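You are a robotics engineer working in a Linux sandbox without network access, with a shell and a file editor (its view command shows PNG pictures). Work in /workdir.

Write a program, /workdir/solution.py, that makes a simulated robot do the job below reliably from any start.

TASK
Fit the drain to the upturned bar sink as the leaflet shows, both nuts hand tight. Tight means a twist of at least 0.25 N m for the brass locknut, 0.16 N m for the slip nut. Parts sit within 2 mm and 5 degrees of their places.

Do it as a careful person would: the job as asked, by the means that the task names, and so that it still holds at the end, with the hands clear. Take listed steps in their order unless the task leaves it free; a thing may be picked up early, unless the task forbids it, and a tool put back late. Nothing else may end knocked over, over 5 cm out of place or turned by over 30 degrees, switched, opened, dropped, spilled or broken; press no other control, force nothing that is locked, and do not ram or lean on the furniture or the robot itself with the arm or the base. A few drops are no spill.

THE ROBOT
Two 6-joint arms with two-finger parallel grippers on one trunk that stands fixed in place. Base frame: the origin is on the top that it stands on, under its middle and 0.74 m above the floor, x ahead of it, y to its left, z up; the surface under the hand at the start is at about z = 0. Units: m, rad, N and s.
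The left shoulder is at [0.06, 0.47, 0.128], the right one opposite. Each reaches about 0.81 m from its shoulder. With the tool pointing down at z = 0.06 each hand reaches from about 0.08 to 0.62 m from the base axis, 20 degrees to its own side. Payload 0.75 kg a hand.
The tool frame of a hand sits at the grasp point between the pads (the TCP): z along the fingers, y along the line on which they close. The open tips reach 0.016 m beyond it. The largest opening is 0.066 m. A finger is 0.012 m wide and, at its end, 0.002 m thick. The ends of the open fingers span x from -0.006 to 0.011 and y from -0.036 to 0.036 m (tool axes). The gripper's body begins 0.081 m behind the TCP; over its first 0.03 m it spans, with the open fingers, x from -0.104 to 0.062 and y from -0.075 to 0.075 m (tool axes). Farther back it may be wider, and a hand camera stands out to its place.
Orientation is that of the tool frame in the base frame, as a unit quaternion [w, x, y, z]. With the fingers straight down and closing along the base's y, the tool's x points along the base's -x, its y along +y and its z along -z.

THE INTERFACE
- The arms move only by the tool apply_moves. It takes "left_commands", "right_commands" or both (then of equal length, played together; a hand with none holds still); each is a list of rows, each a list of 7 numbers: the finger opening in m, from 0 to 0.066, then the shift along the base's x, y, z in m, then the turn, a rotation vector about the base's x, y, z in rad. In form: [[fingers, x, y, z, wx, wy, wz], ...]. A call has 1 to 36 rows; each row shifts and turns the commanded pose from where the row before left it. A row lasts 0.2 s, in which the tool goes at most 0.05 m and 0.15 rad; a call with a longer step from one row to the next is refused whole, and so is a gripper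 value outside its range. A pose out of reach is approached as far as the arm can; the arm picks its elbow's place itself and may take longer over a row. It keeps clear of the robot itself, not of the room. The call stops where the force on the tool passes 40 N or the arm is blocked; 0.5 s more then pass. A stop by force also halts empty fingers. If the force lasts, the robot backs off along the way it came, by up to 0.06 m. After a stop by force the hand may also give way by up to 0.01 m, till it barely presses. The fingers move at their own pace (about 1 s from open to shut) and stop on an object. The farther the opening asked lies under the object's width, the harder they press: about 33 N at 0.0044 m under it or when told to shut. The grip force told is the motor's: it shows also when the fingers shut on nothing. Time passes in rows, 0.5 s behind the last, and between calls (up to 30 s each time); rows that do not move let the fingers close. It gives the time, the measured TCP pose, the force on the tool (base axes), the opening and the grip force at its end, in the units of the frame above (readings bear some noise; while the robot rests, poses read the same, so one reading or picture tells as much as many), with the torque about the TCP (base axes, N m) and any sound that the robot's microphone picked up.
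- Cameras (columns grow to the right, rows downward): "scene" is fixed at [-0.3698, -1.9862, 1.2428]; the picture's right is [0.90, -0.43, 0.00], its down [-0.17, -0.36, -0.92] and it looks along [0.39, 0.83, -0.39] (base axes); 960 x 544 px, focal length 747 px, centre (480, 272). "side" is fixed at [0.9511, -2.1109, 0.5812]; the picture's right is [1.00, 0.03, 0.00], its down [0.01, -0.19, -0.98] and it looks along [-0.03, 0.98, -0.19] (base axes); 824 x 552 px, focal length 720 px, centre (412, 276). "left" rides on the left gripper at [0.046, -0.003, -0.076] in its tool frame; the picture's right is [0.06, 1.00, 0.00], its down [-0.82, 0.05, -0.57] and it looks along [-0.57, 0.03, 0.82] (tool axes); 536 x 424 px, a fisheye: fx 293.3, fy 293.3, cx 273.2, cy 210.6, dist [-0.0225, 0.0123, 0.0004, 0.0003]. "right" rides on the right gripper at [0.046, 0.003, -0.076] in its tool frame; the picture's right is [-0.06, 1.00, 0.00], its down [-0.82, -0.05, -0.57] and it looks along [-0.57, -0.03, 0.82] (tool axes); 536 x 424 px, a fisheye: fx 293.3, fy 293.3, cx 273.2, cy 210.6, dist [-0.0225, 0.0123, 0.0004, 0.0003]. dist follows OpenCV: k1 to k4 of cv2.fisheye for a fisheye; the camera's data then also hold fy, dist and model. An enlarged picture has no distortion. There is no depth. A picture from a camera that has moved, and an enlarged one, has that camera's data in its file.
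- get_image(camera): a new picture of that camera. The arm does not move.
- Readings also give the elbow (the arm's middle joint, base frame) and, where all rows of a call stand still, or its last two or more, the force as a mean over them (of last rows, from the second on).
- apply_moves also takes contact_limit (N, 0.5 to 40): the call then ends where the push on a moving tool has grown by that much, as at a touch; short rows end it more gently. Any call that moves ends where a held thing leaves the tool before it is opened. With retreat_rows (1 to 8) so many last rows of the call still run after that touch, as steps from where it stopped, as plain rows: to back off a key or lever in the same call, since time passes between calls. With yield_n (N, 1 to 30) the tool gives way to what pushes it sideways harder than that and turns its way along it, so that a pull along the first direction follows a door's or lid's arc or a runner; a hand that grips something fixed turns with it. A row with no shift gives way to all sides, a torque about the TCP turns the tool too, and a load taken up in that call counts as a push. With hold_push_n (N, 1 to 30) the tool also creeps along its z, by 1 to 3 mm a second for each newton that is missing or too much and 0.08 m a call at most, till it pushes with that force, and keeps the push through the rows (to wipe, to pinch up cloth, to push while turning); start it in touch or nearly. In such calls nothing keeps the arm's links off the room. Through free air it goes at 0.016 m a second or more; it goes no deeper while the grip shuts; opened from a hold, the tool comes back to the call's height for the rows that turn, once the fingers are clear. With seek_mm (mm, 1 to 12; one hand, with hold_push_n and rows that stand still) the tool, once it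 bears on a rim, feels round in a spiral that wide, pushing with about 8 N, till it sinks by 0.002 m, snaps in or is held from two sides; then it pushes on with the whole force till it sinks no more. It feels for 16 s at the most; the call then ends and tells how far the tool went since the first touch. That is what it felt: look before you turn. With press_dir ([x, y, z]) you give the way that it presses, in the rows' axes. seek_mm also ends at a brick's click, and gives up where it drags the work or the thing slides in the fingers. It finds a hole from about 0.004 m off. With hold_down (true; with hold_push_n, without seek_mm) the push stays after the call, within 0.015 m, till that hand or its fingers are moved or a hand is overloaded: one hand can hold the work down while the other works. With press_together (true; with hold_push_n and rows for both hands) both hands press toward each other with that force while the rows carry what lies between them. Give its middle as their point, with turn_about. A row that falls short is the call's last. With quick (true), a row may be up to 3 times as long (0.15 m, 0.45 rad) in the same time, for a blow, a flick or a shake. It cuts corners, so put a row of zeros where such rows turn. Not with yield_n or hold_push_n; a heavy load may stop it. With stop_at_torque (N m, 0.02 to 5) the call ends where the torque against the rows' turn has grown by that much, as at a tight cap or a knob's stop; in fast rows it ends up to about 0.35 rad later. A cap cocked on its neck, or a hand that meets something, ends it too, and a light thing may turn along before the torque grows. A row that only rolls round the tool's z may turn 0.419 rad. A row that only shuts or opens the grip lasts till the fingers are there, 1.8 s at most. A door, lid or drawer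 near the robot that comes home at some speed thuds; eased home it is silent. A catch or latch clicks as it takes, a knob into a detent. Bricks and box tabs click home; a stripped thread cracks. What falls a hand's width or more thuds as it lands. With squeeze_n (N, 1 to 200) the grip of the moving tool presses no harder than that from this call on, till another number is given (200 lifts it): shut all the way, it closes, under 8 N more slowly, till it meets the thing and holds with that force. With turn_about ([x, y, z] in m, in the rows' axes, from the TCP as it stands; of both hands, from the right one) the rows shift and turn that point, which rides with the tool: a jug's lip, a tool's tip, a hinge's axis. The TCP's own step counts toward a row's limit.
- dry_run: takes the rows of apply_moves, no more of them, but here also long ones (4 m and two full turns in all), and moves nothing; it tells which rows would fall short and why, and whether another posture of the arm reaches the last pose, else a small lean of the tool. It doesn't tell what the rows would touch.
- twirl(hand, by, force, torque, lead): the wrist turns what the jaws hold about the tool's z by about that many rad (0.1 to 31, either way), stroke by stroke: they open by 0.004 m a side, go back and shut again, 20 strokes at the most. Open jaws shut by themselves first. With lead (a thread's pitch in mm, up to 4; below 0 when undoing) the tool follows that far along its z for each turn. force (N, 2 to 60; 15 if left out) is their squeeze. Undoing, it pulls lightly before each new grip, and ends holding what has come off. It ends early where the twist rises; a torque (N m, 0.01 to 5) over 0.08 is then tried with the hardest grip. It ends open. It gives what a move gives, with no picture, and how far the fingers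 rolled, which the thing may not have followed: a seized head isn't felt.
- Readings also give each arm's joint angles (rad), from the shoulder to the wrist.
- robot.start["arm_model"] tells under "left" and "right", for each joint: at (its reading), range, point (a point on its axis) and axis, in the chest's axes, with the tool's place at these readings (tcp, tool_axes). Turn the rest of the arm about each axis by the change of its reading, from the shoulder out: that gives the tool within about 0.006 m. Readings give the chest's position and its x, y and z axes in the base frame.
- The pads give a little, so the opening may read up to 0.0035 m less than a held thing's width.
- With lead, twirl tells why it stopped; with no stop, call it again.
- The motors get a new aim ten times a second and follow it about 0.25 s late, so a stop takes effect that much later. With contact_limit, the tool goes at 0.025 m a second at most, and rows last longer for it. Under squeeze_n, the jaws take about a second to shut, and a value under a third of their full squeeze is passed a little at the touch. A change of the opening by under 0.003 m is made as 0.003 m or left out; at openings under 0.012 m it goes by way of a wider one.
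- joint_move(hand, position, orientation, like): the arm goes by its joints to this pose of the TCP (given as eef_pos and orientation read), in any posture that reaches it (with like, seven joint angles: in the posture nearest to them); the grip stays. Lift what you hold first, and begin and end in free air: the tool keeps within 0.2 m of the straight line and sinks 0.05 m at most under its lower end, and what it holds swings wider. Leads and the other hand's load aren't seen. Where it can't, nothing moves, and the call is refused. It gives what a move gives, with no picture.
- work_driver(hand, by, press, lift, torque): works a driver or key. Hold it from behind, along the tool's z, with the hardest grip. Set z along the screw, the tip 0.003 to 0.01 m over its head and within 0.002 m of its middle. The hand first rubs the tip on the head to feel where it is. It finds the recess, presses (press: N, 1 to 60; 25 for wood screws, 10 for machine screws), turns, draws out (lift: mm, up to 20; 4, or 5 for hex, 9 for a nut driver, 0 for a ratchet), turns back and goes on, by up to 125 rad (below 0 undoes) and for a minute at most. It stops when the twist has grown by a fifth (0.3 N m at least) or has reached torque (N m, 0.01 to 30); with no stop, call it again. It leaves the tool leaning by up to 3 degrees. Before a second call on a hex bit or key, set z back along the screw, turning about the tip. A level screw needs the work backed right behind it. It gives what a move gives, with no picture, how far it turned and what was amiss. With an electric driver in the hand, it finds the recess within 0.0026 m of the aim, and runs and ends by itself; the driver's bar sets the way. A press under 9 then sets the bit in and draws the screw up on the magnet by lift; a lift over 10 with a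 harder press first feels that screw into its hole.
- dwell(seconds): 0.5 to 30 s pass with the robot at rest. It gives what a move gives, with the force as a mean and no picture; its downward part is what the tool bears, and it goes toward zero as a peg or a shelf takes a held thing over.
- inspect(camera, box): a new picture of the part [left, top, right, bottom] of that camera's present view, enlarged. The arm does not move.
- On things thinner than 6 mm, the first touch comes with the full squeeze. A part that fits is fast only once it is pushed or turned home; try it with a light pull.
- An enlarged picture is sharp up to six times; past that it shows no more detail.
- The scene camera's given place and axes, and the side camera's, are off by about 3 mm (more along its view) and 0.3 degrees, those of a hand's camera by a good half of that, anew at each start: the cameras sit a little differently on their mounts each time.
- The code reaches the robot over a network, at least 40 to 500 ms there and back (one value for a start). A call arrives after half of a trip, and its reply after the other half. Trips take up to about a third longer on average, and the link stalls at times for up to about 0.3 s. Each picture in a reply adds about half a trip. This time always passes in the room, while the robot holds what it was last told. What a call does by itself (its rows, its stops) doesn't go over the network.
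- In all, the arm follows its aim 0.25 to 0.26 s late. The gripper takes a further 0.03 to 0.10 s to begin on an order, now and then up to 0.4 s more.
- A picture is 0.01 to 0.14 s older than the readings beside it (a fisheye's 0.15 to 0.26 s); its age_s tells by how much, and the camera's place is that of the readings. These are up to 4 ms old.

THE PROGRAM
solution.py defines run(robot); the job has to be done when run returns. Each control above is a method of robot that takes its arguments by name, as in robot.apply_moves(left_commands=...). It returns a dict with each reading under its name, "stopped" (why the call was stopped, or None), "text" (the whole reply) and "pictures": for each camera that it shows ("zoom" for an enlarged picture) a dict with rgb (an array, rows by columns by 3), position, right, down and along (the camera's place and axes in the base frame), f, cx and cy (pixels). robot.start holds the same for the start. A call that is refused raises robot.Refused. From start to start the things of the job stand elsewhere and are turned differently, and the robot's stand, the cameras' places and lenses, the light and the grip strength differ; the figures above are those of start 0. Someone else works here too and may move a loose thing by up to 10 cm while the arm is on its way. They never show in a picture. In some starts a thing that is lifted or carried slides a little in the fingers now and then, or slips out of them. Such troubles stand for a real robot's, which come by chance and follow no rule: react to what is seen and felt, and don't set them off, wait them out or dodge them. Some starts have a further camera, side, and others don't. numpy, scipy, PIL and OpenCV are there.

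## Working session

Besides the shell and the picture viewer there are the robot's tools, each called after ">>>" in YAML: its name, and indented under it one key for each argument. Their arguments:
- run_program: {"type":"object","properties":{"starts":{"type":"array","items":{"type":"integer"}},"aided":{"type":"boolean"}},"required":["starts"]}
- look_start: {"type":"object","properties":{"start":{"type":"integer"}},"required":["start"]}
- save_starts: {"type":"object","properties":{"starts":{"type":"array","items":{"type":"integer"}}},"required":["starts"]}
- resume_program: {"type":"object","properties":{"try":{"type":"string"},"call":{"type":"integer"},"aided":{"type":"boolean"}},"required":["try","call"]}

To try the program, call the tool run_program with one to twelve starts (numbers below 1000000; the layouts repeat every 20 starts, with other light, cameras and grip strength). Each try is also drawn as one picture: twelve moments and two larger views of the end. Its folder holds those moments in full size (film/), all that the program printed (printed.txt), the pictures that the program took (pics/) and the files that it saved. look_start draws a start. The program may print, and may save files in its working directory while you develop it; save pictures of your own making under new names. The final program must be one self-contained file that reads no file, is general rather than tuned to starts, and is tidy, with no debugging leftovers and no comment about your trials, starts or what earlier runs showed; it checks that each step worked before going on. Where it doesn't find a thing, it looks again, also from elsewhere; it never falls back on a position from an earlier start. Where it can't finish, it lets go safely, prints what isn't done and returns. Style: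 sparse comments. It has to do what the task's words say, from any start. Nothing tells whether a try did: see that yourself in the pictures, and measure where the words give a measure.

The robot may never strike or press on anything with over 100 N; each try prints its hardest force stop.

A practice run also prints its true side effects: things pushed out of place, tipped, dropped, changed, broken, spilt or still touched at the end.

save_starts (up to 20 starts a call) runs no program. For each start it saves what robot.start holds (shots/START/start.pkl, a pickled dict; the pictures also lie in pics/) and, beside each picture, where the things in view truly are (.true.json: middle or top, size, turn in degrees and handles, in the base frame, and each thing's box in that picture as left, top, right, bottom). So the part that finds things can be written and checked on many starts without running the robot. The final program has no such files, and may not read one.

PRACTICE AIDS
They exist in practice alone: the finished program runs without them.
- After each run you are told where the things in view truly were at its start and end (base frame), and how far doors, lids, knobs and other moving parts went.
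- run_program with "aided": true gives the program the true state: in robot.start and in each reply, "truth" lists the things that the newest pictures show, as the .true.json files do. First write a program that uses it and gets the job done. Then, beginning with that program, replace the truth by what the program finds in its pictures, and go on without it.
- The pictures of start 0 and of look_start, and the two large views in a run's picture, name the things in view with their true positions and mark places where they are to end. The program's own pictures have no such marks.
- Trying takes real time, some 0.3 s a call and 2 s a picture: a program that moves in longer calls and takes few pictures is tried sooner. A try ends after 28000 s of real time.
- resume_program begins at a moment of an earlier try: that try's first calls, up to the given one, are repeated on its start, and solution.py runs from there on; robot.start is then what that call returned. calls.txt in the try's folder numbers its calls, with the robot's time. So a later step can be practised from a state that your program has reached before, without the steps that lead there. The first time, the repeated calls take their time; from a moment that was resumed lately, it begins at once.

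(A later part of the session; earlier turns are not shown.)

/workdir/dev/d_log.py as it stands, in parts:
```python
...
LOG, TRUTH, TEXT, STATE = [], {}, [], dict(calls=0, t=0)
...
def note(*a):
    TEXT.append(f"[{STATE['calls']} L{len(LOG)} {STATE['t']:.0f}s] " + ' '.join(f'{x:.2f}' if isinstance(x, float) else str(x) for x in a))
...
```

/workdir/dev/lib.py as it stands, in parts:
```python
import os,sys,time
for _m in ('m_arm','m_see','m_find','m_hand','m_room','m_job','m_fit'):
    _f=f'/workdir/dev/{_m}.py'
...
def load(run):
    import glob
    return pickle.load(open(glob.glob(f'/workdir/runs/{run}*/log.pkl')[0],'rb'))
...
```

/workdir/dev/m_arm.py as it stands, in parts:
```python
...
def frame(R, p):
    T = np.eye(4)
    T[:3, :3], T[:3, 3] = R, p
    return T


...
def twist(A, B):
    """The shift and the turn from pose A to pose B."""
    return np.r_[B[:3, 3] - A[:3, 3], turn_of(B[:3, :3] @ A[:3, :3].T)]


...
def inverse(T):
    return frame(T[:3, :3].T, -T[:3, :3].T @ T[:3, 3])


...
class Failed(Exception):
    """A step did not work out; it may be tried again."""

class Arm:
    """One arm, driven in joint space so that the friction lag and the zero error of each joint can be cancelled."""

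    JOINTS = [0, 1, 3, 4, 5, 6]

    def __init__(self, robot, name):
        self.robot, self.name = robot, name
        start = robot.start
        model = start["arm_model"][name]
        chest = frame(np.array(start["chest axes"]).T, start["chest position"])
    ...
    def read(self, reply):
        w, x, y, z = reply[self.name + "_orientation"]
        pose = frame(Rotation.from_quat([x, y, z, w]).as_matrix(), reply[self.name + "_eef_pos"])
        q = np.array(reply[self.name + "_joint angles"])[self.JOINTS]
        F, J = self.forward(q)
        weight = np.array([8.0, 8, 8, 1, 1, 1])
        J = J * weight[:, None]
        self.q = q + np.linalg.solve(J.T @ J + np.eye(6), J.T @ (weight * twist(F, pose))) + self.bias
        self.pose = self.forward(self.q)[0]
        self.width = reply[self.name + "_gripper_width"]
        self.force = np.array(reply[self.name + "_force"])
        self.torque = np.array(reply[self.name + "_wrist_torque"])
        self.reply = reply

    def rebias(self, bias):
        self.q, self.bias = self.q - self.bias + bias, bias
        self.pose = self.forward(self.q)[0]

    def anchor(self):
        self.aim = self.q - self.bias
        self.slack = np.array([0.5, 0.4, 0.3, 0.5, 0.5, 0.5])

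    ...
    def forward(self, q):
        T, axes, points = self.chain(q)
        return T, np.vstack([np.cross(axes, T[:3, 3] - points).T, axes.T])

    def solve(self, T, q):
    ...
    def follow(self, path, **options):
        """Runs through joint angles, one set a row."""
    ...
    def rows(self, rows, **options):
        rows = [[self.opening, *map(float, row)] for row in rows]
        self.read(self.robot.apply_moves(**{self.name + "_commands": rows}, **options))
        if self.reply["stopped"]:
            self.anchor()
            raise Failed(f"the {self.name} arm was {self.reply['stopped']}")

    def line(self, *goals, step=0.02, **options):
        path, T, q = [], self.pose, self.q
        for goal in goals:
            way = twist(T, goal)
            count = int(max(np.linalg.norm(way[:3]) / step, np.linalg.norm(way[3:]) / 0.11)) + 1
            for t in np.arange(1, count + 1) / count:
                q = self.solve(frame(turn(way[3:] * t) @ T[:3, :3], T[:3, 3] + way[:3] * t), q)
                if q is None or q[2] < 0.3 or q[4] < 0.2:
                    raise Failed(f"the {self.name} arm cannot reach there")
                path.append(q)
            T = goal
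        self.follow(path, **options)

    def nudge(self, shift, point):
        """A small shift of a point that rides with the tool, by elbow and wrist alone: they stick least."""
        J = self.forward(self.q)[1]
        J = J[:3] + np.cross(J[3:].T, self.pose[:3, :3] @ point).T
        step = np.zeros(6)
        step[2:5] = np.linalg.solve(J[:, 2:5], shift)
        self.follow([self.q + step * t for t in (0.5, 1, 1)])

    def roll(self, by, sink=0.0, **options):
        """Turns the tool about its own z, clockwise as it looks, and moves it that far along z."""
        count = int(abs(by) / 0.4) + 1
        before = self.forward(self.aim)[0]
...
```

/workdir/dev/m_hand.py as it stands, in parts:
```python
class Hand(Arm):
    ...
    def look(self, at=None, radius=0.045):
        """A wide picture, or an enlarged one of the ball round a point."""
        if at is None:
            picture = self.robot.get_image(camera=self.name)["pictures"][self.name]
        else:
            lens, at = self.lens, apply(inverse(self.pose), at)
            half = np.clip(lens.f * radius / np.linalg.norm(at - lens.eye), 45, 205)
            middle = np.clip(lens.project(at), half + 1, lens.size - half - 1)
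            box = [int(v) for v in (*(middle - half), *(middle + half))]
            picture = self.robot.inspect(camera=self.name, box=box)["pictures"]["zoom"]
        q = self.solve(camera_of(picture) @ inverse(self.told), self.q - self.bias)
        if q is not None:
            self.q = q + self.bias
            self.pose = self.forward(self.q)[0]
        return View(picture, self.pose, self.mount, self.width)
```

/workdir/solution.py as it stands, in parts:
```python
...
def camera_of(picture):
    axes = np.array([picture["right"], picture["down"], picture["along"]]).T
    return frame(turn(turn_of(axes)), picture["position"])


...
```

```bash
cd /workdir/dev; for r in 014 015 016; do for d in ../runs/${r}_*; do echo "== $d"; cut -c1-200 $d/printed.txt | head -40; done; done; cat e6.py | head -60; cat e8.py
```

```text
== ../runs/014_start13
['stopped', 'text', 'time_s', 'left_eef_pos', 'left_orientation', 'left_force', 'left_wrist_torque', 'left_gripper_width', 'left_finger_force', 'left_joint angles', 'left_elbow', 'right_eef_pos', 'rig
[([0.33, -0.077, 0.019], -89.0, 0)]
0.0623 0.2 [([0.33, -0.077, 0.019], -89.0, 0)]
0.0581 0.2 [([0.33, -0.077, 0.019], -89.0, 0)]
0.0551 0.0 [([0.33, -0.077, 0.019], -89.0, 0)]
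0.049 1.0 [([0.33, -0.077, 0.019], -89.0, 0)]
== ../runs/015_start13
72.2 [([0.33, -0.077, 0.019], -89.0, 0)]
73.3 [0.3505, -0.0736, 0.0373] [([0.33, -0.077, 0.019], -89.0, 0)]
74.4 [0.3511, -0.0733, 0.0339] [([0.33, -0.077, 0.019], -89.0, 0)]
75.5 [0.3507, -0.0735, 0.0305] [([0.33, -0.077, 0.019], -89.0, 0)]
76.4 [0.3504, -0.0736, 0.0273] [([0.33, -0.077, 0.019], -89.0, 0)]
== ../runs/016_start0
lean 20.053522829578814
gasket
  aim [  3.5   6.6 -44.5] [ 1.3  0.6 -0. ] 0.9
  aim [  1.6   0.9 -25.7] [0.1 0.3 0.1] 0.88
  aim [ -0.   -1.2 -11.1] [-0.4 -0.2 -0.1] 0.82
  down 3 [1.  0.9 2.4] [-6.2 -4.8  1. ]
  held [ 1.3 26.2  5.6] [-19.3   0.3] 0.67 w 0.0057 f 13.7
  held [ 0.8 26.   6. ] [-19.    0.2] 0.73 w 0.0057 f 13.3
  sink [352.3  41.8 152.6] [ 1.8  2.3 -2.3] 0.79
  rel [ 2.1  3.3 25. ] [-0.7 -0.8] 0.68 0.76 H [ 1.5 26.3  6.1] S [351.6  40.5 153. ] [1.2 1.7 3.6]
  rel [-0.2  0.  10.5] [0.6 0.1] 0.76 0.84 H [ 1.3 26.3  6.5] S [351.7  39.6 151.8] [ 9.  14.4  4.6]
  rel [ 0.5 -0.3  6.4] [0.3 0.3] 0.72 0.79 H [ 1.  26.4  6.2] S [352.4  40.3 152.3] [10.7 15.   4.1]
([0.353, 0.039, 0.122], [0.107, 0.137], 24) ([0.352, 0.04, 0.076], [0.0, 0.151], 0)
washer
  aim [ -4.   -2.7 -58.8] [2.1 2.3 0.6] 0.88
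  aim [ -1.   -2.7 -28.1] [0.3 0.3 0.2] 0.9
  aim [  0.   -0.7 -11.3] [-0.5 -0.5  0.1] 0.88
  down 2 [ 0.2  0.2 -0.7] [0.7 1.7 4.5]
  held [ 0.6 -0.5  8.3] [-19.6  -0.1] 0.79 w 0.0592 f 9.5
  held [ 0.  -0.1  9.3] [-19.6  -0. ] 0.74 w 0.0592 f 9.5
  sink [351.1  41.7 150.7] [ 1.5  2.5 -2.1] 0.7
  rel [ 0.8  5.  22.8] [-0.3  0.2] 0.78 0.67 H [ 0.6 -0.4  8.9] S [350.5  39.8 151.3] [5.7 8.9 1.1]
  rel [0.3 0.2 8.2] [0.6 0.5] 0.83 0.79 H [ 0.9 -0.6  8.9] S [351.4  39.  151.2] [ 8.9 15.8  4. ]
  rel [-0.1 -1.   7.3] [0.2 0. ] 0.81 0.79 H [ 0.6 -0.5  8.5] S [351.6  38.8 151.6] [ 9.6 15.6  3.9]
  rel [ 0.3 -0.9 -0.6] [ 0. -0.] 0.82 0.74 H [ 0.4 -0.5  8.8] S [352.   38.6 150.8] [5.8 7.1 3.6]
  rel [-0.9  0.7 -2.4] [-0.6 -0.4] 0.78 0.7 H [ 0.4 -0.2  9. ] S [351.6  39.3 151.1] [4.3 6.1 3.4]
  rel [-1.7  0.5 -8.6] [-0.6 -0.4] 0.74 0.82 H [ 0.7 -0.5  8.8] S [352.4  38.4 150.7] [1.9 4.6 3. ]
   nudge  rel [-0.6 -0.8 -8.7] [-0.5 -0.2] 0.72 0.8 H [ 0.5 -0.4  8.8] S [352.5  38.8 151.5] [ -8.2 -12.2  -4.5]
   nudge  rel [-0.  -0.3 -8.1] [-0.7  0. ] 0.66 0.78 H [ 0.7 -0.6  8.4] S [352.6  38.7 151.4] [ -7.1 -12.7  -4.2]
([0.351, 0.039, 0.132], [0.125, 0.14], 10) ([0.352, 0.04, 0.076], [0.0, 0.151], 0)
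locknut
  aim [ -3.5  -4.2 -58.7] [2.4 3.1 0.2] 0.75
  aim [ -0.6   1.2 -30.1] [ 0.1 -0.3  0.1] 0.72
  aim [  0.9   1.1 -16.2] [-0.3 -0.8  0.1] 0.74
  down 4 [-0.2 -0.6 -1. ] [0.  0.6 5.6]
  held [ 1.1 -0.5  5.5] [-19.3  -0.3] 0.74 w 0.0578 f 9.7
  held [ 0.8 -0.2  5.2] [-20.   -0.5] 0.79 w 0.0578 f 9.9
  sink [349.3  40.7 151.1] [ 1.7  2.4 -1.7] 0.68
  rel [ 0.3  3.2 33.2] [-0.3 -0.1] 0.75 0.63 H [ 1.2 -0.6  6.1] S [350.   39.9 150.2] [1.3 3.3 3.2]
  rel [-1.   1.9 15.3] [ 0.1 -0.2] 0.8 0.81 H [ 0.9 -0.3  5.5] S [351.1  39.5 150.9] [ 9.7 16.7  2.9]
== ../runs/016_start4
lean 8.59436692696235
gasket
  aim [  2.6   3.5 -42.8] [ 0.5 -0.   0. ] 0.84
  aim [ -1.    0.1 -25.9] [-0.1  0.2 -0. ] 0.86
  aim [ -0.7  -0.6 -11.7] [ 0.1 -0.  -0.1] 0.81
  down 2 [0.7 0.5 0.6] [-3.3 -6.  -0.1]
  held [ 2.2 26.2  8.3] [-8.2  0.6] 0.75 w 0.0058 f 11.9
  held [ 1.7 26.2  8.6] [-8.4  0.3] 0.76 w 0.0058 f 11.5
  sink [252.7  37.9 153.2] [ 0.2  1.  -0.1] 0.78
  rel [ 0.1  0.8 28.6] [-0.2 -0.4] 0.78 0.91 H [ 2.4 26.3  8.6] S [252.3  37.7 153.2] [ 4.7 12.8  5. ]
  rel [ 0.5  0.6 12.6] [-0.1  0.3] 0.71 0.88 H [ 2.2 26.1  8.3] S [253.2  38.  153.7] [ 5.9 12.5  4.5]
  rel [ 0.3 -0.4  2.4] [0.2 0.1] 0.76 0.82 H [ 2.3 25.9  8.6] S [253.8  37.8 153. ] [ 8.  16.1  5.4]
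([0.253, 0.039, 0.122], [0.107, 0.136], 20) ([0.252, 0.04, 0.076], [0.0, 0.151], 0)
washer
  aim [ -1.3  -4.9 -53.6] [-0.1  2.2 -0.4] 0.88
  aim [  0.1  -1.  -25. ] [-0.1  0.3 -0. ] 0.91
  aim [  0.9   0.9 -13.6] [ 0.1 -0.2 -0.1] 0.89
  down 2 [ 0.   0.3 -0.2] [ 0.3 -0.5  3.9]
  held [ 2.6 -0.2  9.2] [-9.  -0.1] 0.83 w 0.0595 f 9.6
  held [ 2.2 -0.8  9.9] [-8.8  0.2] 0.83 w 0.0586 f 9.8
  sink [252.5  38.5 152.9] [-0.1  1.4 -0.1] 0.74
  rel [ 0.8  1.9 17.3] [0.6 0.4] 0.82 0.82 H [ 2.5 -0.1  9.9] S [252.2  38.  153. ] [ 6.6 18.2  4.9]
  rel [ 0.6 -0.5 13.6] [-0.2 -0.3] 0.83 0.78 H [ 2.6 -0.6  9.8] S [252.7  37.9 153.2] [ 4.7 13.4  2.2]
  rel [-0.5 -1.1 10.3] [-0.1  0.1] 0.83 0.74 H [ 2.3 -0.1  9.9] S [252.4  38.4 153. ] [-2.1 -4.4 -1. ]
  rel [-1.4  0.8  0.9] [ 0.2 -0.2] 0.86 0.74 H [ 2.3 -0.3  9.7] S [253.   38.1 153. ] [1.6 1.9 1.9]
   nudge  rel [ 0.5 -1.  -0.6] [ 0. -0.] 0.81 0.73 H [ 2.8 -0.6  9.5] S [252.9  37.2 152.9] [-1.  -5.1 -2.2]
  rel [ 0.4  0.1 -1.1] [-0.1 -0.3] 0.78 0.72 H [ 2.5 -0.5  9.7] S [253.1  38.  152.7] [-2.8 -7.  -2.7]
  rel [-0.7  0.9 -9.9] [-0.  -0.5] 0.78 0.8 H [ 2.3 -0.4 10.1] S [252.8  38.1 152. ] [2.2 5.4 4.2]
   nudge  rel [ -0.4  -0.6 -11.1] [-0.5 -0.5] 0.7 0.78 H [ 2.4 -0.4 10. ] S [253.   38.1 152.8] [-1.4 -2.6  1. ]
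   nudge  rel [ -0.    0.7 -12.6] [-0.8 -1. ] 0.71 0.81 H [ 2.6 -0.3 10.2] S [253.   38.  152.7] [-1.9 -6.3 -0.6]
   nudge  rel [ -0.2   0.4 -13.4] [-0.8 -1.4] 0.78 0.81 H [ 2.3 -0.4 10. ] S [253.1  38.1 152.8] [-1.7 -2.5 -0.3]
([0.253, 0.039, 0.126], [0.114, 0.137], 20) ([0.252, 0.04, 0.076], [0.0, 0.151], 0)
locknut
  aim [ -0.8  -3.3 -57.3] [ 0.3  2.4 -0.7] 0.74
  aim [ -1.2   0.  -29. ] [-0.   0.3  0.2] 0.76
  aim [ -0.    1.  -14.7] [-0.2 -0.4  0.2] 0.72
  down 3 [-0.1 -0.7  0.2] [1.6 0.8 4.3]
  held [ 5.2 -3.6  4.4] [-9.2 -1.2] 0.09 w 0.0326 f 0.1
FAILED held 0.09


class Part:
    def __init__(self, name, shape, inset, dip, opening=OPEN, wall=0.0, squeeze=12):
        self.name, self.shape, self.inset, self.dip, self.opening, self.wall, self.squeeze = name, shape, inset, dip, opening, wall, squeeze

    def grip(self, T, yaw, lean):
        R = swing(UP, T[:3, 2]) @ pointing(yaw, lean)
        x = 0.003 + 0.002 * lean
        z = 0.016 - (self.dip - self.inset - (0.0083 - x) * np.sin(lean)) / np.cos(lean)
        return frame(R, T[:3, 3] - T[:3, 2] * self.inset - R @ [x, self.wall, z])

P = dict(gasket=Part('gasket', GASKET, .0015, .0055, 0.024, 0.0271), washer=Part('washer', WASHER, .001, .006),
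         locknut=Part('locknut', LOCKNUT, .004, .0095), tailpiece=Part('tailpiece', TAILPIECE, .035, .045, 0.05), nut=Part('nut', SLIP_NUT, .007, .015))

def need(s, least, what):
    if s < least: raise Failed(f'{what} {s:.2f}')

def pick(h, part, T, yaw, lean):
    shape = part.shape
    h.fingers(part.opening, squeeze_n=200)
    for k, gap in enumerate((0.04, 0.018, 0.006)):
        G = shifted(part.grip(T, yaw, lean), T[:3, 2] * (gap + part.dip))
        h.travel(G, 0.2) if k == 0 else h.line(G)
        if k == 0:
            T, s = fit(h.look(), [shape], T, [.008] * 2 + [.004, .05, .05, 0])
        T, s = fit(h.look(apply(T, UP * shape.foot / 2), max(0.045, -0.65 * shape.foot)), [shape], T, [.003] * 3 + [.04, .04, 0])
        G = part.grip(T, yaw, lean); E = G[:3, 3] - h.pose[:3, 3]
        print('  aim', E * 1e3, deg(G[:3, :3] @ h.pose[:3, :3].T), round(s, 2)); need(s, 0.4, 'aim')
    if part.dip > 0.02: h.line(shifted(G, T[:3, 2] * 0.008), step=0.008)
    for k in range(8):
        h.line(shifted(G, T[:3, 2] * max(0, (h.pose[:3, 3] - G[:3, 3]) @ T[:3, 2] - 0.004)), step=0.003)
        if (h.pose[:3, 3] - G[:3, 3]) @ T[:3, 2] < 0.001: break
    print('  down', k, (G[:3, 3] - h.pose[:3, 3]) * 1e3, h.force)
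    H = inverse(h.pose) @ T
    h.fingers(0.0, squeeze_n=part.squeeze)
    h.line(shifted(h.pose, T[:3, 2] * 0.04), step=0.01)
    return held(h, shape, H)

def held(h, shape, H):
    T, s = fit(h.look(apply(h.pose @ H, UP * shape.foot / 2), max(0.045, -0.65 * shape.foot)), [shape], h.pose @ H, [.002] * 3 + [.05, .05, 0])
    H = inverse(h.pose) @ T
    print('  held', H[:3, 3] * 1e3, np.degrees(np.arcsin(H[:2, 2])), round(s, 2), 'w', h.width, 'f', h.grip); need(s, 0.35, 'held')
    return H

def over(h, S, H, height):
    T = h.pose @ H
    R = swing(T[:3, 2], S[:3, 2]) @ h.pose[:3, :3]
    return frame(R, apply(S, UP * height) - R @ H[:3, 3])

def both(h, shape, S, H, on=()):
    v = h.look(apply(S, [0, 0, -0.01]), 0.06)
    T, s = fit(v, [shape], h.pose @ H, [.001] * 3 + [.02, .02, 0], [(SHANK, S)])
    S, s2 = fit(v, [PADS, SHANK], S, [.002] * 3 + [.015] * 3, [(shape, T)] + [(x, shifted(S, S[:3, 2] * z)) for x, z in on])
    H = inverse(h.pose) @ T; E = inverse(S) @ T
    print('  rel', E[:3, 3] * 1e3, np.degrees(E[:2, 2]), round(s, 2), round(s2, 2), 'H', H[:3, 3] * 1e3, 'S', S[:3, 3] * 1e3, h.force)
    need(s, 0.3, 'part'); need(s2, 0.3, 'sink')
    return S, H, E

def job(robot):


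class Part:
    def __init__(self, name, shape, inset, dip, opening=OPEN, wall=0.0, squeeze=12):
        self.name, self.shape, self.inset, self.dip, self.opening, self.wall, self.squeeze = name, shape, inset, dip, opening, wall, squeeze

    def grip(self, T, yaw, lean):
        R = swing(UP, T[:3, 2]) @ pointing(yaw, lean)
        x = 0.003 + 0.002 * lean
        z = 0.016 - (self.dip - self.inset - (0.0083 - x) * np.sin(lean)) / np.cos(lean)
        return frame(R, T[:3, 3] - T[:3, 2] * self.inset - R @ [x, self.wall, z])

P = dict(gasket=Part('gasket', GASKET, .0015, .0055, 0.024, 0.0271), washer=Part('washer', WASHER, .001, .006),
         locknut=Part('locknut', LOCKNUT, .004, .0095), tailpiece=Part('tailpiece', TAILPIECE, .035, .045, 0.05), nut=Part('nut', SLIP_NUT, .007, .015))

def need(s, least, what):
    if s < least: raise Failed(f'{what} {s:.2f}')

def pick(h, part, T, yaw, lean):
    shape = part.shape
    h.fingers(part.opening, squeeze_n=200)
    for k, gap in enumerate((0.04, 0.018, 0.006)):
        G = shifted(part.grip(T, yaw, lean), T[:3, 2] * (gap + part.dip))
        h.travel(G, 0.2) if k == 0 else h.line(G)
        if k == 0:
            T, s = fit(h.look(), [shape], T, [.008] * 2 + [.004, .05, .05, 0])
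        T, s = fit(h.look(apply(T, UP * shape.foot / 2), max(0.045, -0.65 * shape.foot)), [shape], T, [.003] * 3 + [.04, .04, 0])
        G = part.grip(T, yaw, lean); E = G[:3, 3] - h.pose[:3, 3]
        print('  aim', E * 1e3, deg(G[:3, :3] @ h.pose[:3, :3].T), round(s, 2))
        if s < 0.4:
            h.line(shifted(h.pose, UP * 0.04)); h.look(); part.tries = getattr(part, 'tries', 0) + 1; need(2, part.tries, 'aim')
            return pick(h, part, top_of(part.name), yaw, lean)
    if part.dip > 0.02: h.line(shifted(G, T[:3, 2] * 0.008), step=0.008)
    for k in range(8):
        h.line(shifted(G, T[:3, 2] * max(0, (h.pose[:3, 3] - G[:3, 3]) @ T[:3, 2] - 0.004)), step=0.003)
        if (h.pose[:3, 3] - G[:3, 3]) @ T[:3, 2] < 0.001: break
    print('  down', k, (G[:3, 3] - h.pose[:3, 3]) * 1e3, h.force)
    T, s = fit(h.look(apply(T, UP * shape.foot / 2), max(0.045, -0.65 * shape.foot)), [shape], T, [.002] * 3 + [.04, .04, 0])
    if s < 0.35:
        print('  moved', s); h.line(shifted(h.pose, UP * 0.06)); h.look()
        return pick(h, part, top_of(part.name), yaw, lean)
    H = inverse(h.pose) @ T
    h.fingers(0.0, squeeze_n=part.squeeze)
    h.line(shifted(h.pose, T[:3, 2] * 0.04), step=0.01)
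    return held(h, shape, H)

def held(h, shape, H):
    T, s = fit(h.look(apply(h.pose @ H, UP * shape.foot / 2), max(0.045, -0.65 * shape.foot)), [shape], h.pose @ H, [.002] * 3 + [.05, .05, 0])
    H = inverse(h.pose) @ T
    print('  held', H[:3, 3] * 1e3, np.degrees(np.arcsin(H[:2, 2])), round(s, 2), 'w', h.width, 'f', h.grip); need(s, 0.35, 'held')
    return H

def over(h, S, H, height):
    T = h.pose @ H
    R = swing(T[:3, 2], S[:3, 2]) @ h.pose[:3, :3]
    return frame(R, apply(S, UP * height) - R @ H[:3, 3])

def both(h, shape, S, H, on=()):
    v = h.look(apply(S, [0, 0, -0.01]), 0.06)
    T, s = fit(v, [shape], h.pose @ H, [.001] * 3 + [.02, .02, 0], [(SHANK, S)])
    S, s2 = fit(v, [PADS, SHANK], S, [.002] * 3 + [.015] * 3, [(shape, T)] + [(x, shifted(S, S[:3, 2] * z)) for x, z in on])
    H = inverse(h.pose) @ T; E = inverse(S) @ T
    print('  rel', E[:3, 3] * 1e3, np.degrees(E[:2, 2]), round(s, 2), round(s2, 2), 'H', H[:3, 3] * 1e3, 'S', S[:3, 3] * 1e3, h.force)
    need(s, 0.3, 'part'); need(s2, 0.3, 'sink')
    return S, H, E


def place(h, part, H, S, lean, heights, on, seat=0.0):
    shape = part.shape
    G = frame(pointing(h.bearing(S[:3, 3]), lean), [0, 0, 0]); G[:3, 3] = S[:3, 3] + UP * (heights[0] + 0.012 - shape.foot) - G[:3, :3] @ H[:3, 3]
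    h.travel(G, G[2, 3]); H = held(h, shape, H)
    S, s = fit(h.look(), [PADS, SHANK], S, [.008] * 3 + [.05] * 3, [(shape, h.pose @ H)]); print('  sink', S[:3, 3] * 1e3, deg(S[:3, :3]), round(s, 2))
    for z in heights:
        h.line(over(h, S, H, z - shape.foot), step=0.003)
        S, H, E = both(h, shape, S, H, on)
        for _ in range(3):
            if z > 0.007 or np.hypot(*E[:2, 3]) < (0.0007 if z == heights[-1] else 0.0015): break
            need(0.005, np.hypot(*E[:2, 3]), 'far')
            h.nudge(-S[:3, :2] @ E[:2, 3], H[:3, 3]); print('   nudge', end='')
            S, H, E = both(h, shape, S, H, on)
    return S

def lean_for(h, p):
    return next(l for l in np.arange(0, 1.2, 0.05) if np.linalg.norm(p - 0.2 * pointing(h.bearing(p), l)[:, 2] - h.shoulder) < 0.578)

def park(h):
    p = np.array([0.3, 0.44 * np.sign(h.shoulder[1]), 0.28]); h.travel(frame(pointing(0), p), 0.28)

def sink_of(h, S, on=()):
    S, s = fit(h.look(), [PADS, SHANK], S, [.008] * 3 + [.05] * 3, [(x, shifted(S, S[:3, 2] * z)) for x, z in on])
    return sink_fine(h, S, on)

def sink_fine(h, S, on=()):
    S, s = fit(h.look(apply(S, UP * -0.02), 0.075), [PADS, SHANK], S, [.002] * 3 + [.015] * 3, [(x, shifted(S, S[:3, 2] * z)) for x, z in on])
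    E = inverse(S) @ h.pose
    print('  tool in sink', E[:3, 3] * 1e3, np.degrees(E[:2, 2]), round(s, 2), h.force); need(s, .3, 'sink')
    return S

def job(robot):
    R = Hand(robot, 'right'); L = Hand(robot, 'left'); R.opening = R.width
    L.calibrate(); S = top_of('sink'); park(R)
    c = S[:3, 3]
    L.travel(frame(pointing(L.bearing(c)), c + UP * 0.04), 0.2)
    S = sink_of(L, S)
    T, s = fit(L.look(apply(S, UP * -0.025), 0.05), [GASKET], shifted(S, S[:3, 2] * -0.028), [.001, .001, .005, .25, .25, 0], [(SHANK, S)])
    E = inverse(S) @ T; print('ring', E[:3, 3] * 1e3, np.degrees(E[:2, 2]), s, tr('gasket'))
    high = np.arctan2(-E[1, 2], -E[0, 2]); b = L.bearing(c)
    yaw = b + (high + np.pi / 2 - b + np.pi / 2) % np.pi - np.pi / 2
    print('high', high, 'yaw', yaw)
    L.fingers(0.053)
    def goal(z): return S @ frame(pointing(yaw), [0, 0, z + 0.016])
    for z in (0.015, 0.0, -0.008):
        L.line(goal(z)); S = sink_fine(L, S)
    for z in np.arange(-0.011, -0.04, -0.003):
        L.line(goal(z), step=0.002); S = sink_fine(L, S); print('     ', tr('gasket'))
        if L.force[2] > 12: break
    L.line(goal(0.02)); L.look(c, 0.06); print(tr('gasket'))
run = main(job)
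```

```bash
cd /workdir/dev; sed -n '/^def job/,$p' e17.py; ls ../runs | tr '\n' ' '; sed -n '/^def job/,$p' e12.py
```

```text
def job(robot):
    R = Hand(robot, 'right'); L = Hand(robot, 'left')
    L.calibrate()
    p = np.array([0.25, 0.1, 0.3]); L.travel(frame(pointing(L.bearing(p)), p), 0.3); L.look()
    S = top_of('sink'); c = S[:3, 3]; yaw = L.bearing(c); lean = np.radians(32); z = 0.016
    def goal(a, back=0.0):
        G = S @ P['nut'].grip(frame(np.eye(3), UP * z), yaw + a, lean); return shifted(G, -G[:3, 2] * back)
    L.travel(goal(0, 0.08), 0.2)
    S, s = fit(L.look(), [PADS, SHANK], S, [.008] * 3 + [.05] * 3, [(TAILPIECE, shifted(S, UP * 0.1)), (SLIP_NUT, shifted(S, UP * 0.016))]); print(s)
    for back in (0.04, 0.015, 0.0):
        L.line(goal(0, back), step=0.005); S, z = look3(L, S, z)
    for a in (0.6, 1.2):
        L.line(*[goal(b) for b in np.arange(a - 0.5, a + 0.01, 0.1)]); S, z = look3(L, S, z)
    for k in range(3):
        L.line(goal(1.2)); L.fingers(0, squeeze_n=12)
        for a in (0.6, 0, -0.6, -1.2):
            L.line(*[goal(b) for b in np.arange(a + 0.5, a - 0.01, -0.1)]); S, z = look3(L, S, z); print('      ', L.width, L.reply['left_wrist_torque'])
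        L.fingers(OPEN)
        for a in (0, 1.2):
            L.line(*[goal(b) for b in np.arange(a - 1.1, a + 0.01, 0.1)]); S, z = look3(L, S, z)
run = main(job)
002_start9 003_start9 004_start9 005_start13 005_start9 006_start0 006_start5 007_start1 007_start12 007_start14 007_start17 007_start19 007_start23 007_start7 007_start8 008_start7 008_start8 009_start7 010_start7 010_start8 011_start0 012_start0 012_start13 013_start0 013_start13 014_start13 015_start13 016_start0 016_start4 017_start4 018_start1 019_start2 020_start4 021_start4 022_start4 023_start4 024_start4 025_start4 026_start4 027_start4 028_start4 029_start4 030_start4 031_start4 032_start0 032_start13 032_start27 032_start4 033_start1 034_start1 035_start23 035_start5 035_start8 036_start23 036_start5 036_start8 037_start23 037_start8 038_start23 038_start8 def job(robot):
    R = Hand(robot, 'right'); L = Hand(robot, 'left')
    L.calibrate()
    p = np.array([0.25, 0.1, 0.25]); L.travel(frame(pointing(L.bearing(p)), p), 0.25); L.look()
    S = top_of('sink'); c = S[:3, 3]; yaw = L.bearing(c)
    on = [(LOCKNUT, -0.017)]
    L.line(frame(pointing(yaw), c + UP * 0.04))
    S = sink_of(L, S, on)
    def goal(z): return S @ frame(pointing(yaw), [0, 0, z + 0.016])
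    for z in (0.01, -0.005, -0.012, -0.02, -0.026):
        L.line(goal(z), step=0.003); S = sink_fine(L, S, on)
    print(L.axes[5], L.q)
    for k in range(7):
        roll(L, L.q[5] - 2.9); S = sink_fine(L, S, on)
        L.fingers(0.0, squeeze_n=15)
        r = roll(L, 5.8, 0.002, stop_at_torque=0.2)
        L.fingers(OPEN)
        S = sink_fine(L, S, on); print(tr('locknut'), TRUTH['locknut']['yaw'], TRUTH['sink']['yaw'], tr('sink'))
        if r['stopped']: break
run = main(job)
```

```bash
cd /workdir/dev; cp m_arm.py m_fit.py m_job.py m_hand.py old/ 2>/dev/null; python3 - <<'EOF'
import re
s=open('m_arm.py').read()
s=s.replace('''        w, x, y, z = reply[self.name + "_orientation"]
        pose = frame(Rotation.from_quat([x, y, z, w]).as_matrix(), reply[self.name + "_eef_pos"])
        q = np.array(reply[self.name + "_joint angles"])[self.JOINTS]
        F, J = self.forward(q)
        weight = np.array([8.0, 8, 8, 1, 1, 1])
        J = J * weight[:, None]
        self.q = q + np.linalg.solve(J.T @ J + np.eye(6), J.T @ (weight * twist(F, pose))) + self.bias
        self.pose = self.forward(self.q)[0]
        self.width = reply[self.name + "_gripper_width"]
        self.force = np.array(reply[self.name + "_force"])
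        self.torque = np.array(reply[self.name + "_wrist_torque"])
        self.reply = reply
''','''        w, x, y, z = reply[self.name + "_orientation"]
        self.angles = np.array(reply[self.name + "_joint angles"])[self.JOINTS]
        self.place(frame(Rotation.from_quat([x, y, z, w]).as_matrix(), reply[self.name + "_eef_pos"]))
        self.width = reply[self.name + "_gripper_width"]
        self.force = np.array(reply[self.name + "_force"])
        self.torque = np.array(reply[self.name + "_wrist_torque"])
        self.reply = reply

    def place(self, pose):
        """Refines the coarsely read joint angles by a pose reading."""
        F, J = self.forward(self.angles)
        weight = np.array([16.0, 16, 16, 2, 2, 2])
        J = J * weight[:, None]
        self.q = self.angles + np.linalg.solve(J.T @ J + np.eye(6), J.T @ (weight * twist(F, pose))) + self.bias
        self.pose = self.forward(self.q)[0]
''')
s=s.replace('''        self.follow(path, **options)

    def nudge''','''        self.follow(path + [q], **options)

    def nudge''')
s=s.replace('''        step[2:5] = np.linalg.solve(J[:, 2:5], shift)
        self.follow([self.q + step * t for t in (0.5, 1, 1)])
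''','''        step[2:5] = np.linalg.solve(J[:, 2:5], shift)
        if -0.004 < step[2] < 0:
            step[2:5] = 0, *np.linalg.solve(J[:2, 3:5], shift[:2])
        count = int(np.linalg.norm(shift) / 0.002) + 1
        self.follow([self.q + step * t / count for t in (*range(1, count + 1), count)])
''')
s=s.replace('''        if self.reply["stopped"]:
            self.anchor()
            raise Failed(f"the {self.name} arm was {self.reply['stopped']}")
''','''        if self.reply["stopped"]:
            self.anchor()
            raise Stopped(f"the {self.name} arm was {self.reply['stopped']}")
''')
s=s.replace('''class Arm:
''','''class Stopped(Failed):
    """A move ended early."""


class Arm:
''')
open('m_arm.py','w').write(s)
s=open('m_hand.py').read()
s=s.replace('''        q = self.solve(camera_of(picture) @ inverse(self.told), self.q - self.bias)
        if q is not None:
            self.q = q + self.bias
            self.pose = self.forward(self.q)[0]
''','''        self.place(camera_of(picture) @ inverse(self.told))
''')
open('m_hand.py','w').write(s)
EOF
cat >> d_log.py <<'EOF'
import io, base64, zlib
class _P(pickle.Pickler):
    def persistent_id(self, o):
        if isinstance(o, Spy): return 'robot'
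        if isinstance(o, (type, Lathe, Flat)):
            for k, v in list(globals().items()):
                if v is o and k[0] != '_' and getattr(o, '__module__', '') == _P.__module__: return k
def snapshot(b, name):
    for h in (b.left, b.right):
        h.reply = {k: v for k, v in h.reply.items() if k not in ('pictures', 'truth', 'arm_model')}
        h.lens.rgb = h.lens.log = None
    f = io.BytesIO(); _P(f).dump((b, dict(TRUTH)))
    open(f'snap_{name}.txt', 'w').write(f"{STATE['calls']} " + base64.b64encode(zlib.compress(f.getvalue())).decode())
    note('SNAP', name, STATE['calls'])
def restore(robot):
    class U(pickle.Unpickler):
        def persistent_load(self, k): return robot if k == 'robot' else globals()[k]
    n, data = SNAP.split()
    b, t = U(io.BytesIO(zlib.decompress(base64.b64decode(data)))).load()
    TRUTH.update({**t, **TRUTH}); STATE['calls'] += int(n)
    return b
EOF
cat > build.sh <<'EOF'
#!/bin/bash
# build.sh EXP [RUN SNAP] : modules + dev logging + experiment -> solution.py
cd /workdir/dev; cat $(for m in m_arm m_see m_find m_hand m_room m_job m_fit m_top; do [ -f $m.py ] && echo $m.py; done) d_log.py $1.py > ../solution.py
if [ -n "$2" ]; then echo "SNAP = '$(cat ../runs/$2/snap_$3.txt)'" >> ../solution.py; cut -d' ' -f1 ../runs/$2/snap_$3.txt; fi
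python3 -m py_compile ../solution.py
EOF
sed -i "s/'m_job','m_fit')/'m_job','m_fit','m_top')/" lib.py
head -5 ../runs/036_start8/calls.txt; tail -3 ../runs/036_start8/calls.txt; tail -3 ../runs/036_start8/trace.txt | cut -c1-150; grep -n "slip nut\|tailpiece" ../runs/036_start8/trace.txt | cut -c1-200
```

```text
1 0.2 s get_image
2 2.2 s apply_moves
3 2.4 s get_image
4 6.0 s apply_moves
5 6.3 s get_image
331 397.5 s apply_moves
332 399.8 s apply_moves
333 400.0 s get_image
[328 L728 394s]   rel [  0.2  -0.8 -12.9] [-0.8 -0.5] 0.68 0.57 H [ 2.5 -0.1  2.9] S [258.9  83.6 250.7] [-0.8  2.4] F [ -7.3 -13.7  -6.6]
[330 L733 396s]   rel [  0.2  -0.8 -16. ] [-0.2 -0.4] 0.73 0.58 H [ 2.5 -0.1  2.8] S [259.6  84.7 251. ] [-1.3  2.7] F [-4.8 -9.5 -4.3]
[333 L737 400s] DONE slip nut ([0.252, 0.09, 0.158], [0.148, 0.167], 0) ([0.252, 0.09, 0.076], [0.0, 0.151], 0)
29:[42 L100 56s] spot tailpiece 0.60 0.23 [ 310.  -269.7  120.5] 6.37 err (array([-27.1, -96.2,   8.9]), 0)
30:[43 L104 56s] spot tailpiece 0.51 0.22 [ 167.  -139.1  124.2] 1.08 err (array([-174.7,   30.6,   12.2]), 0)
31:[44 L108 56s] spot slip nut 0.76 0.72 [ 368.8 -101.4   28.3] 0.32 err (array([-1.2, -6.4, -2.8]), 0)
32:[47 L115 65s] spot tailpiece 0.72 0.20 [ 331.8 -263.1  116.3] 5.47 err (array([-11.3, -89.3,   4.5]), 0)
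33:[48 L119 65s] spot tailpiece 0.71 0.66 [ 340.2 -176.3  107.7] 0.43 err (array([-1.2, -7.2, -4.3]), 0)
94:[174 L383 221s] plan tailpiece 0.52 right 28.65 34.88
114:[217 L473 271s] FAILED the tailpiece is far off its way
133:[257 L568 314s] DONE tailpiece ([0.252, 0.09, 0.197], [0.143, 0.251], 0) ([0.252, 0.09, 0.076], [0.0, 0.151], 0)
134:[257 L568 314s] plan slip nut 0.64 right 34.38 27.11
144:[279 L609 342s] FAILED the slip nut is far off its way
169:[333 L737 400s] DONE slip nut ([0.252, 0.09, 0.158], [0.148, 0.167], 0) ([0.252, 0.09, 0.076], [0.0, 0.151], 0)
```

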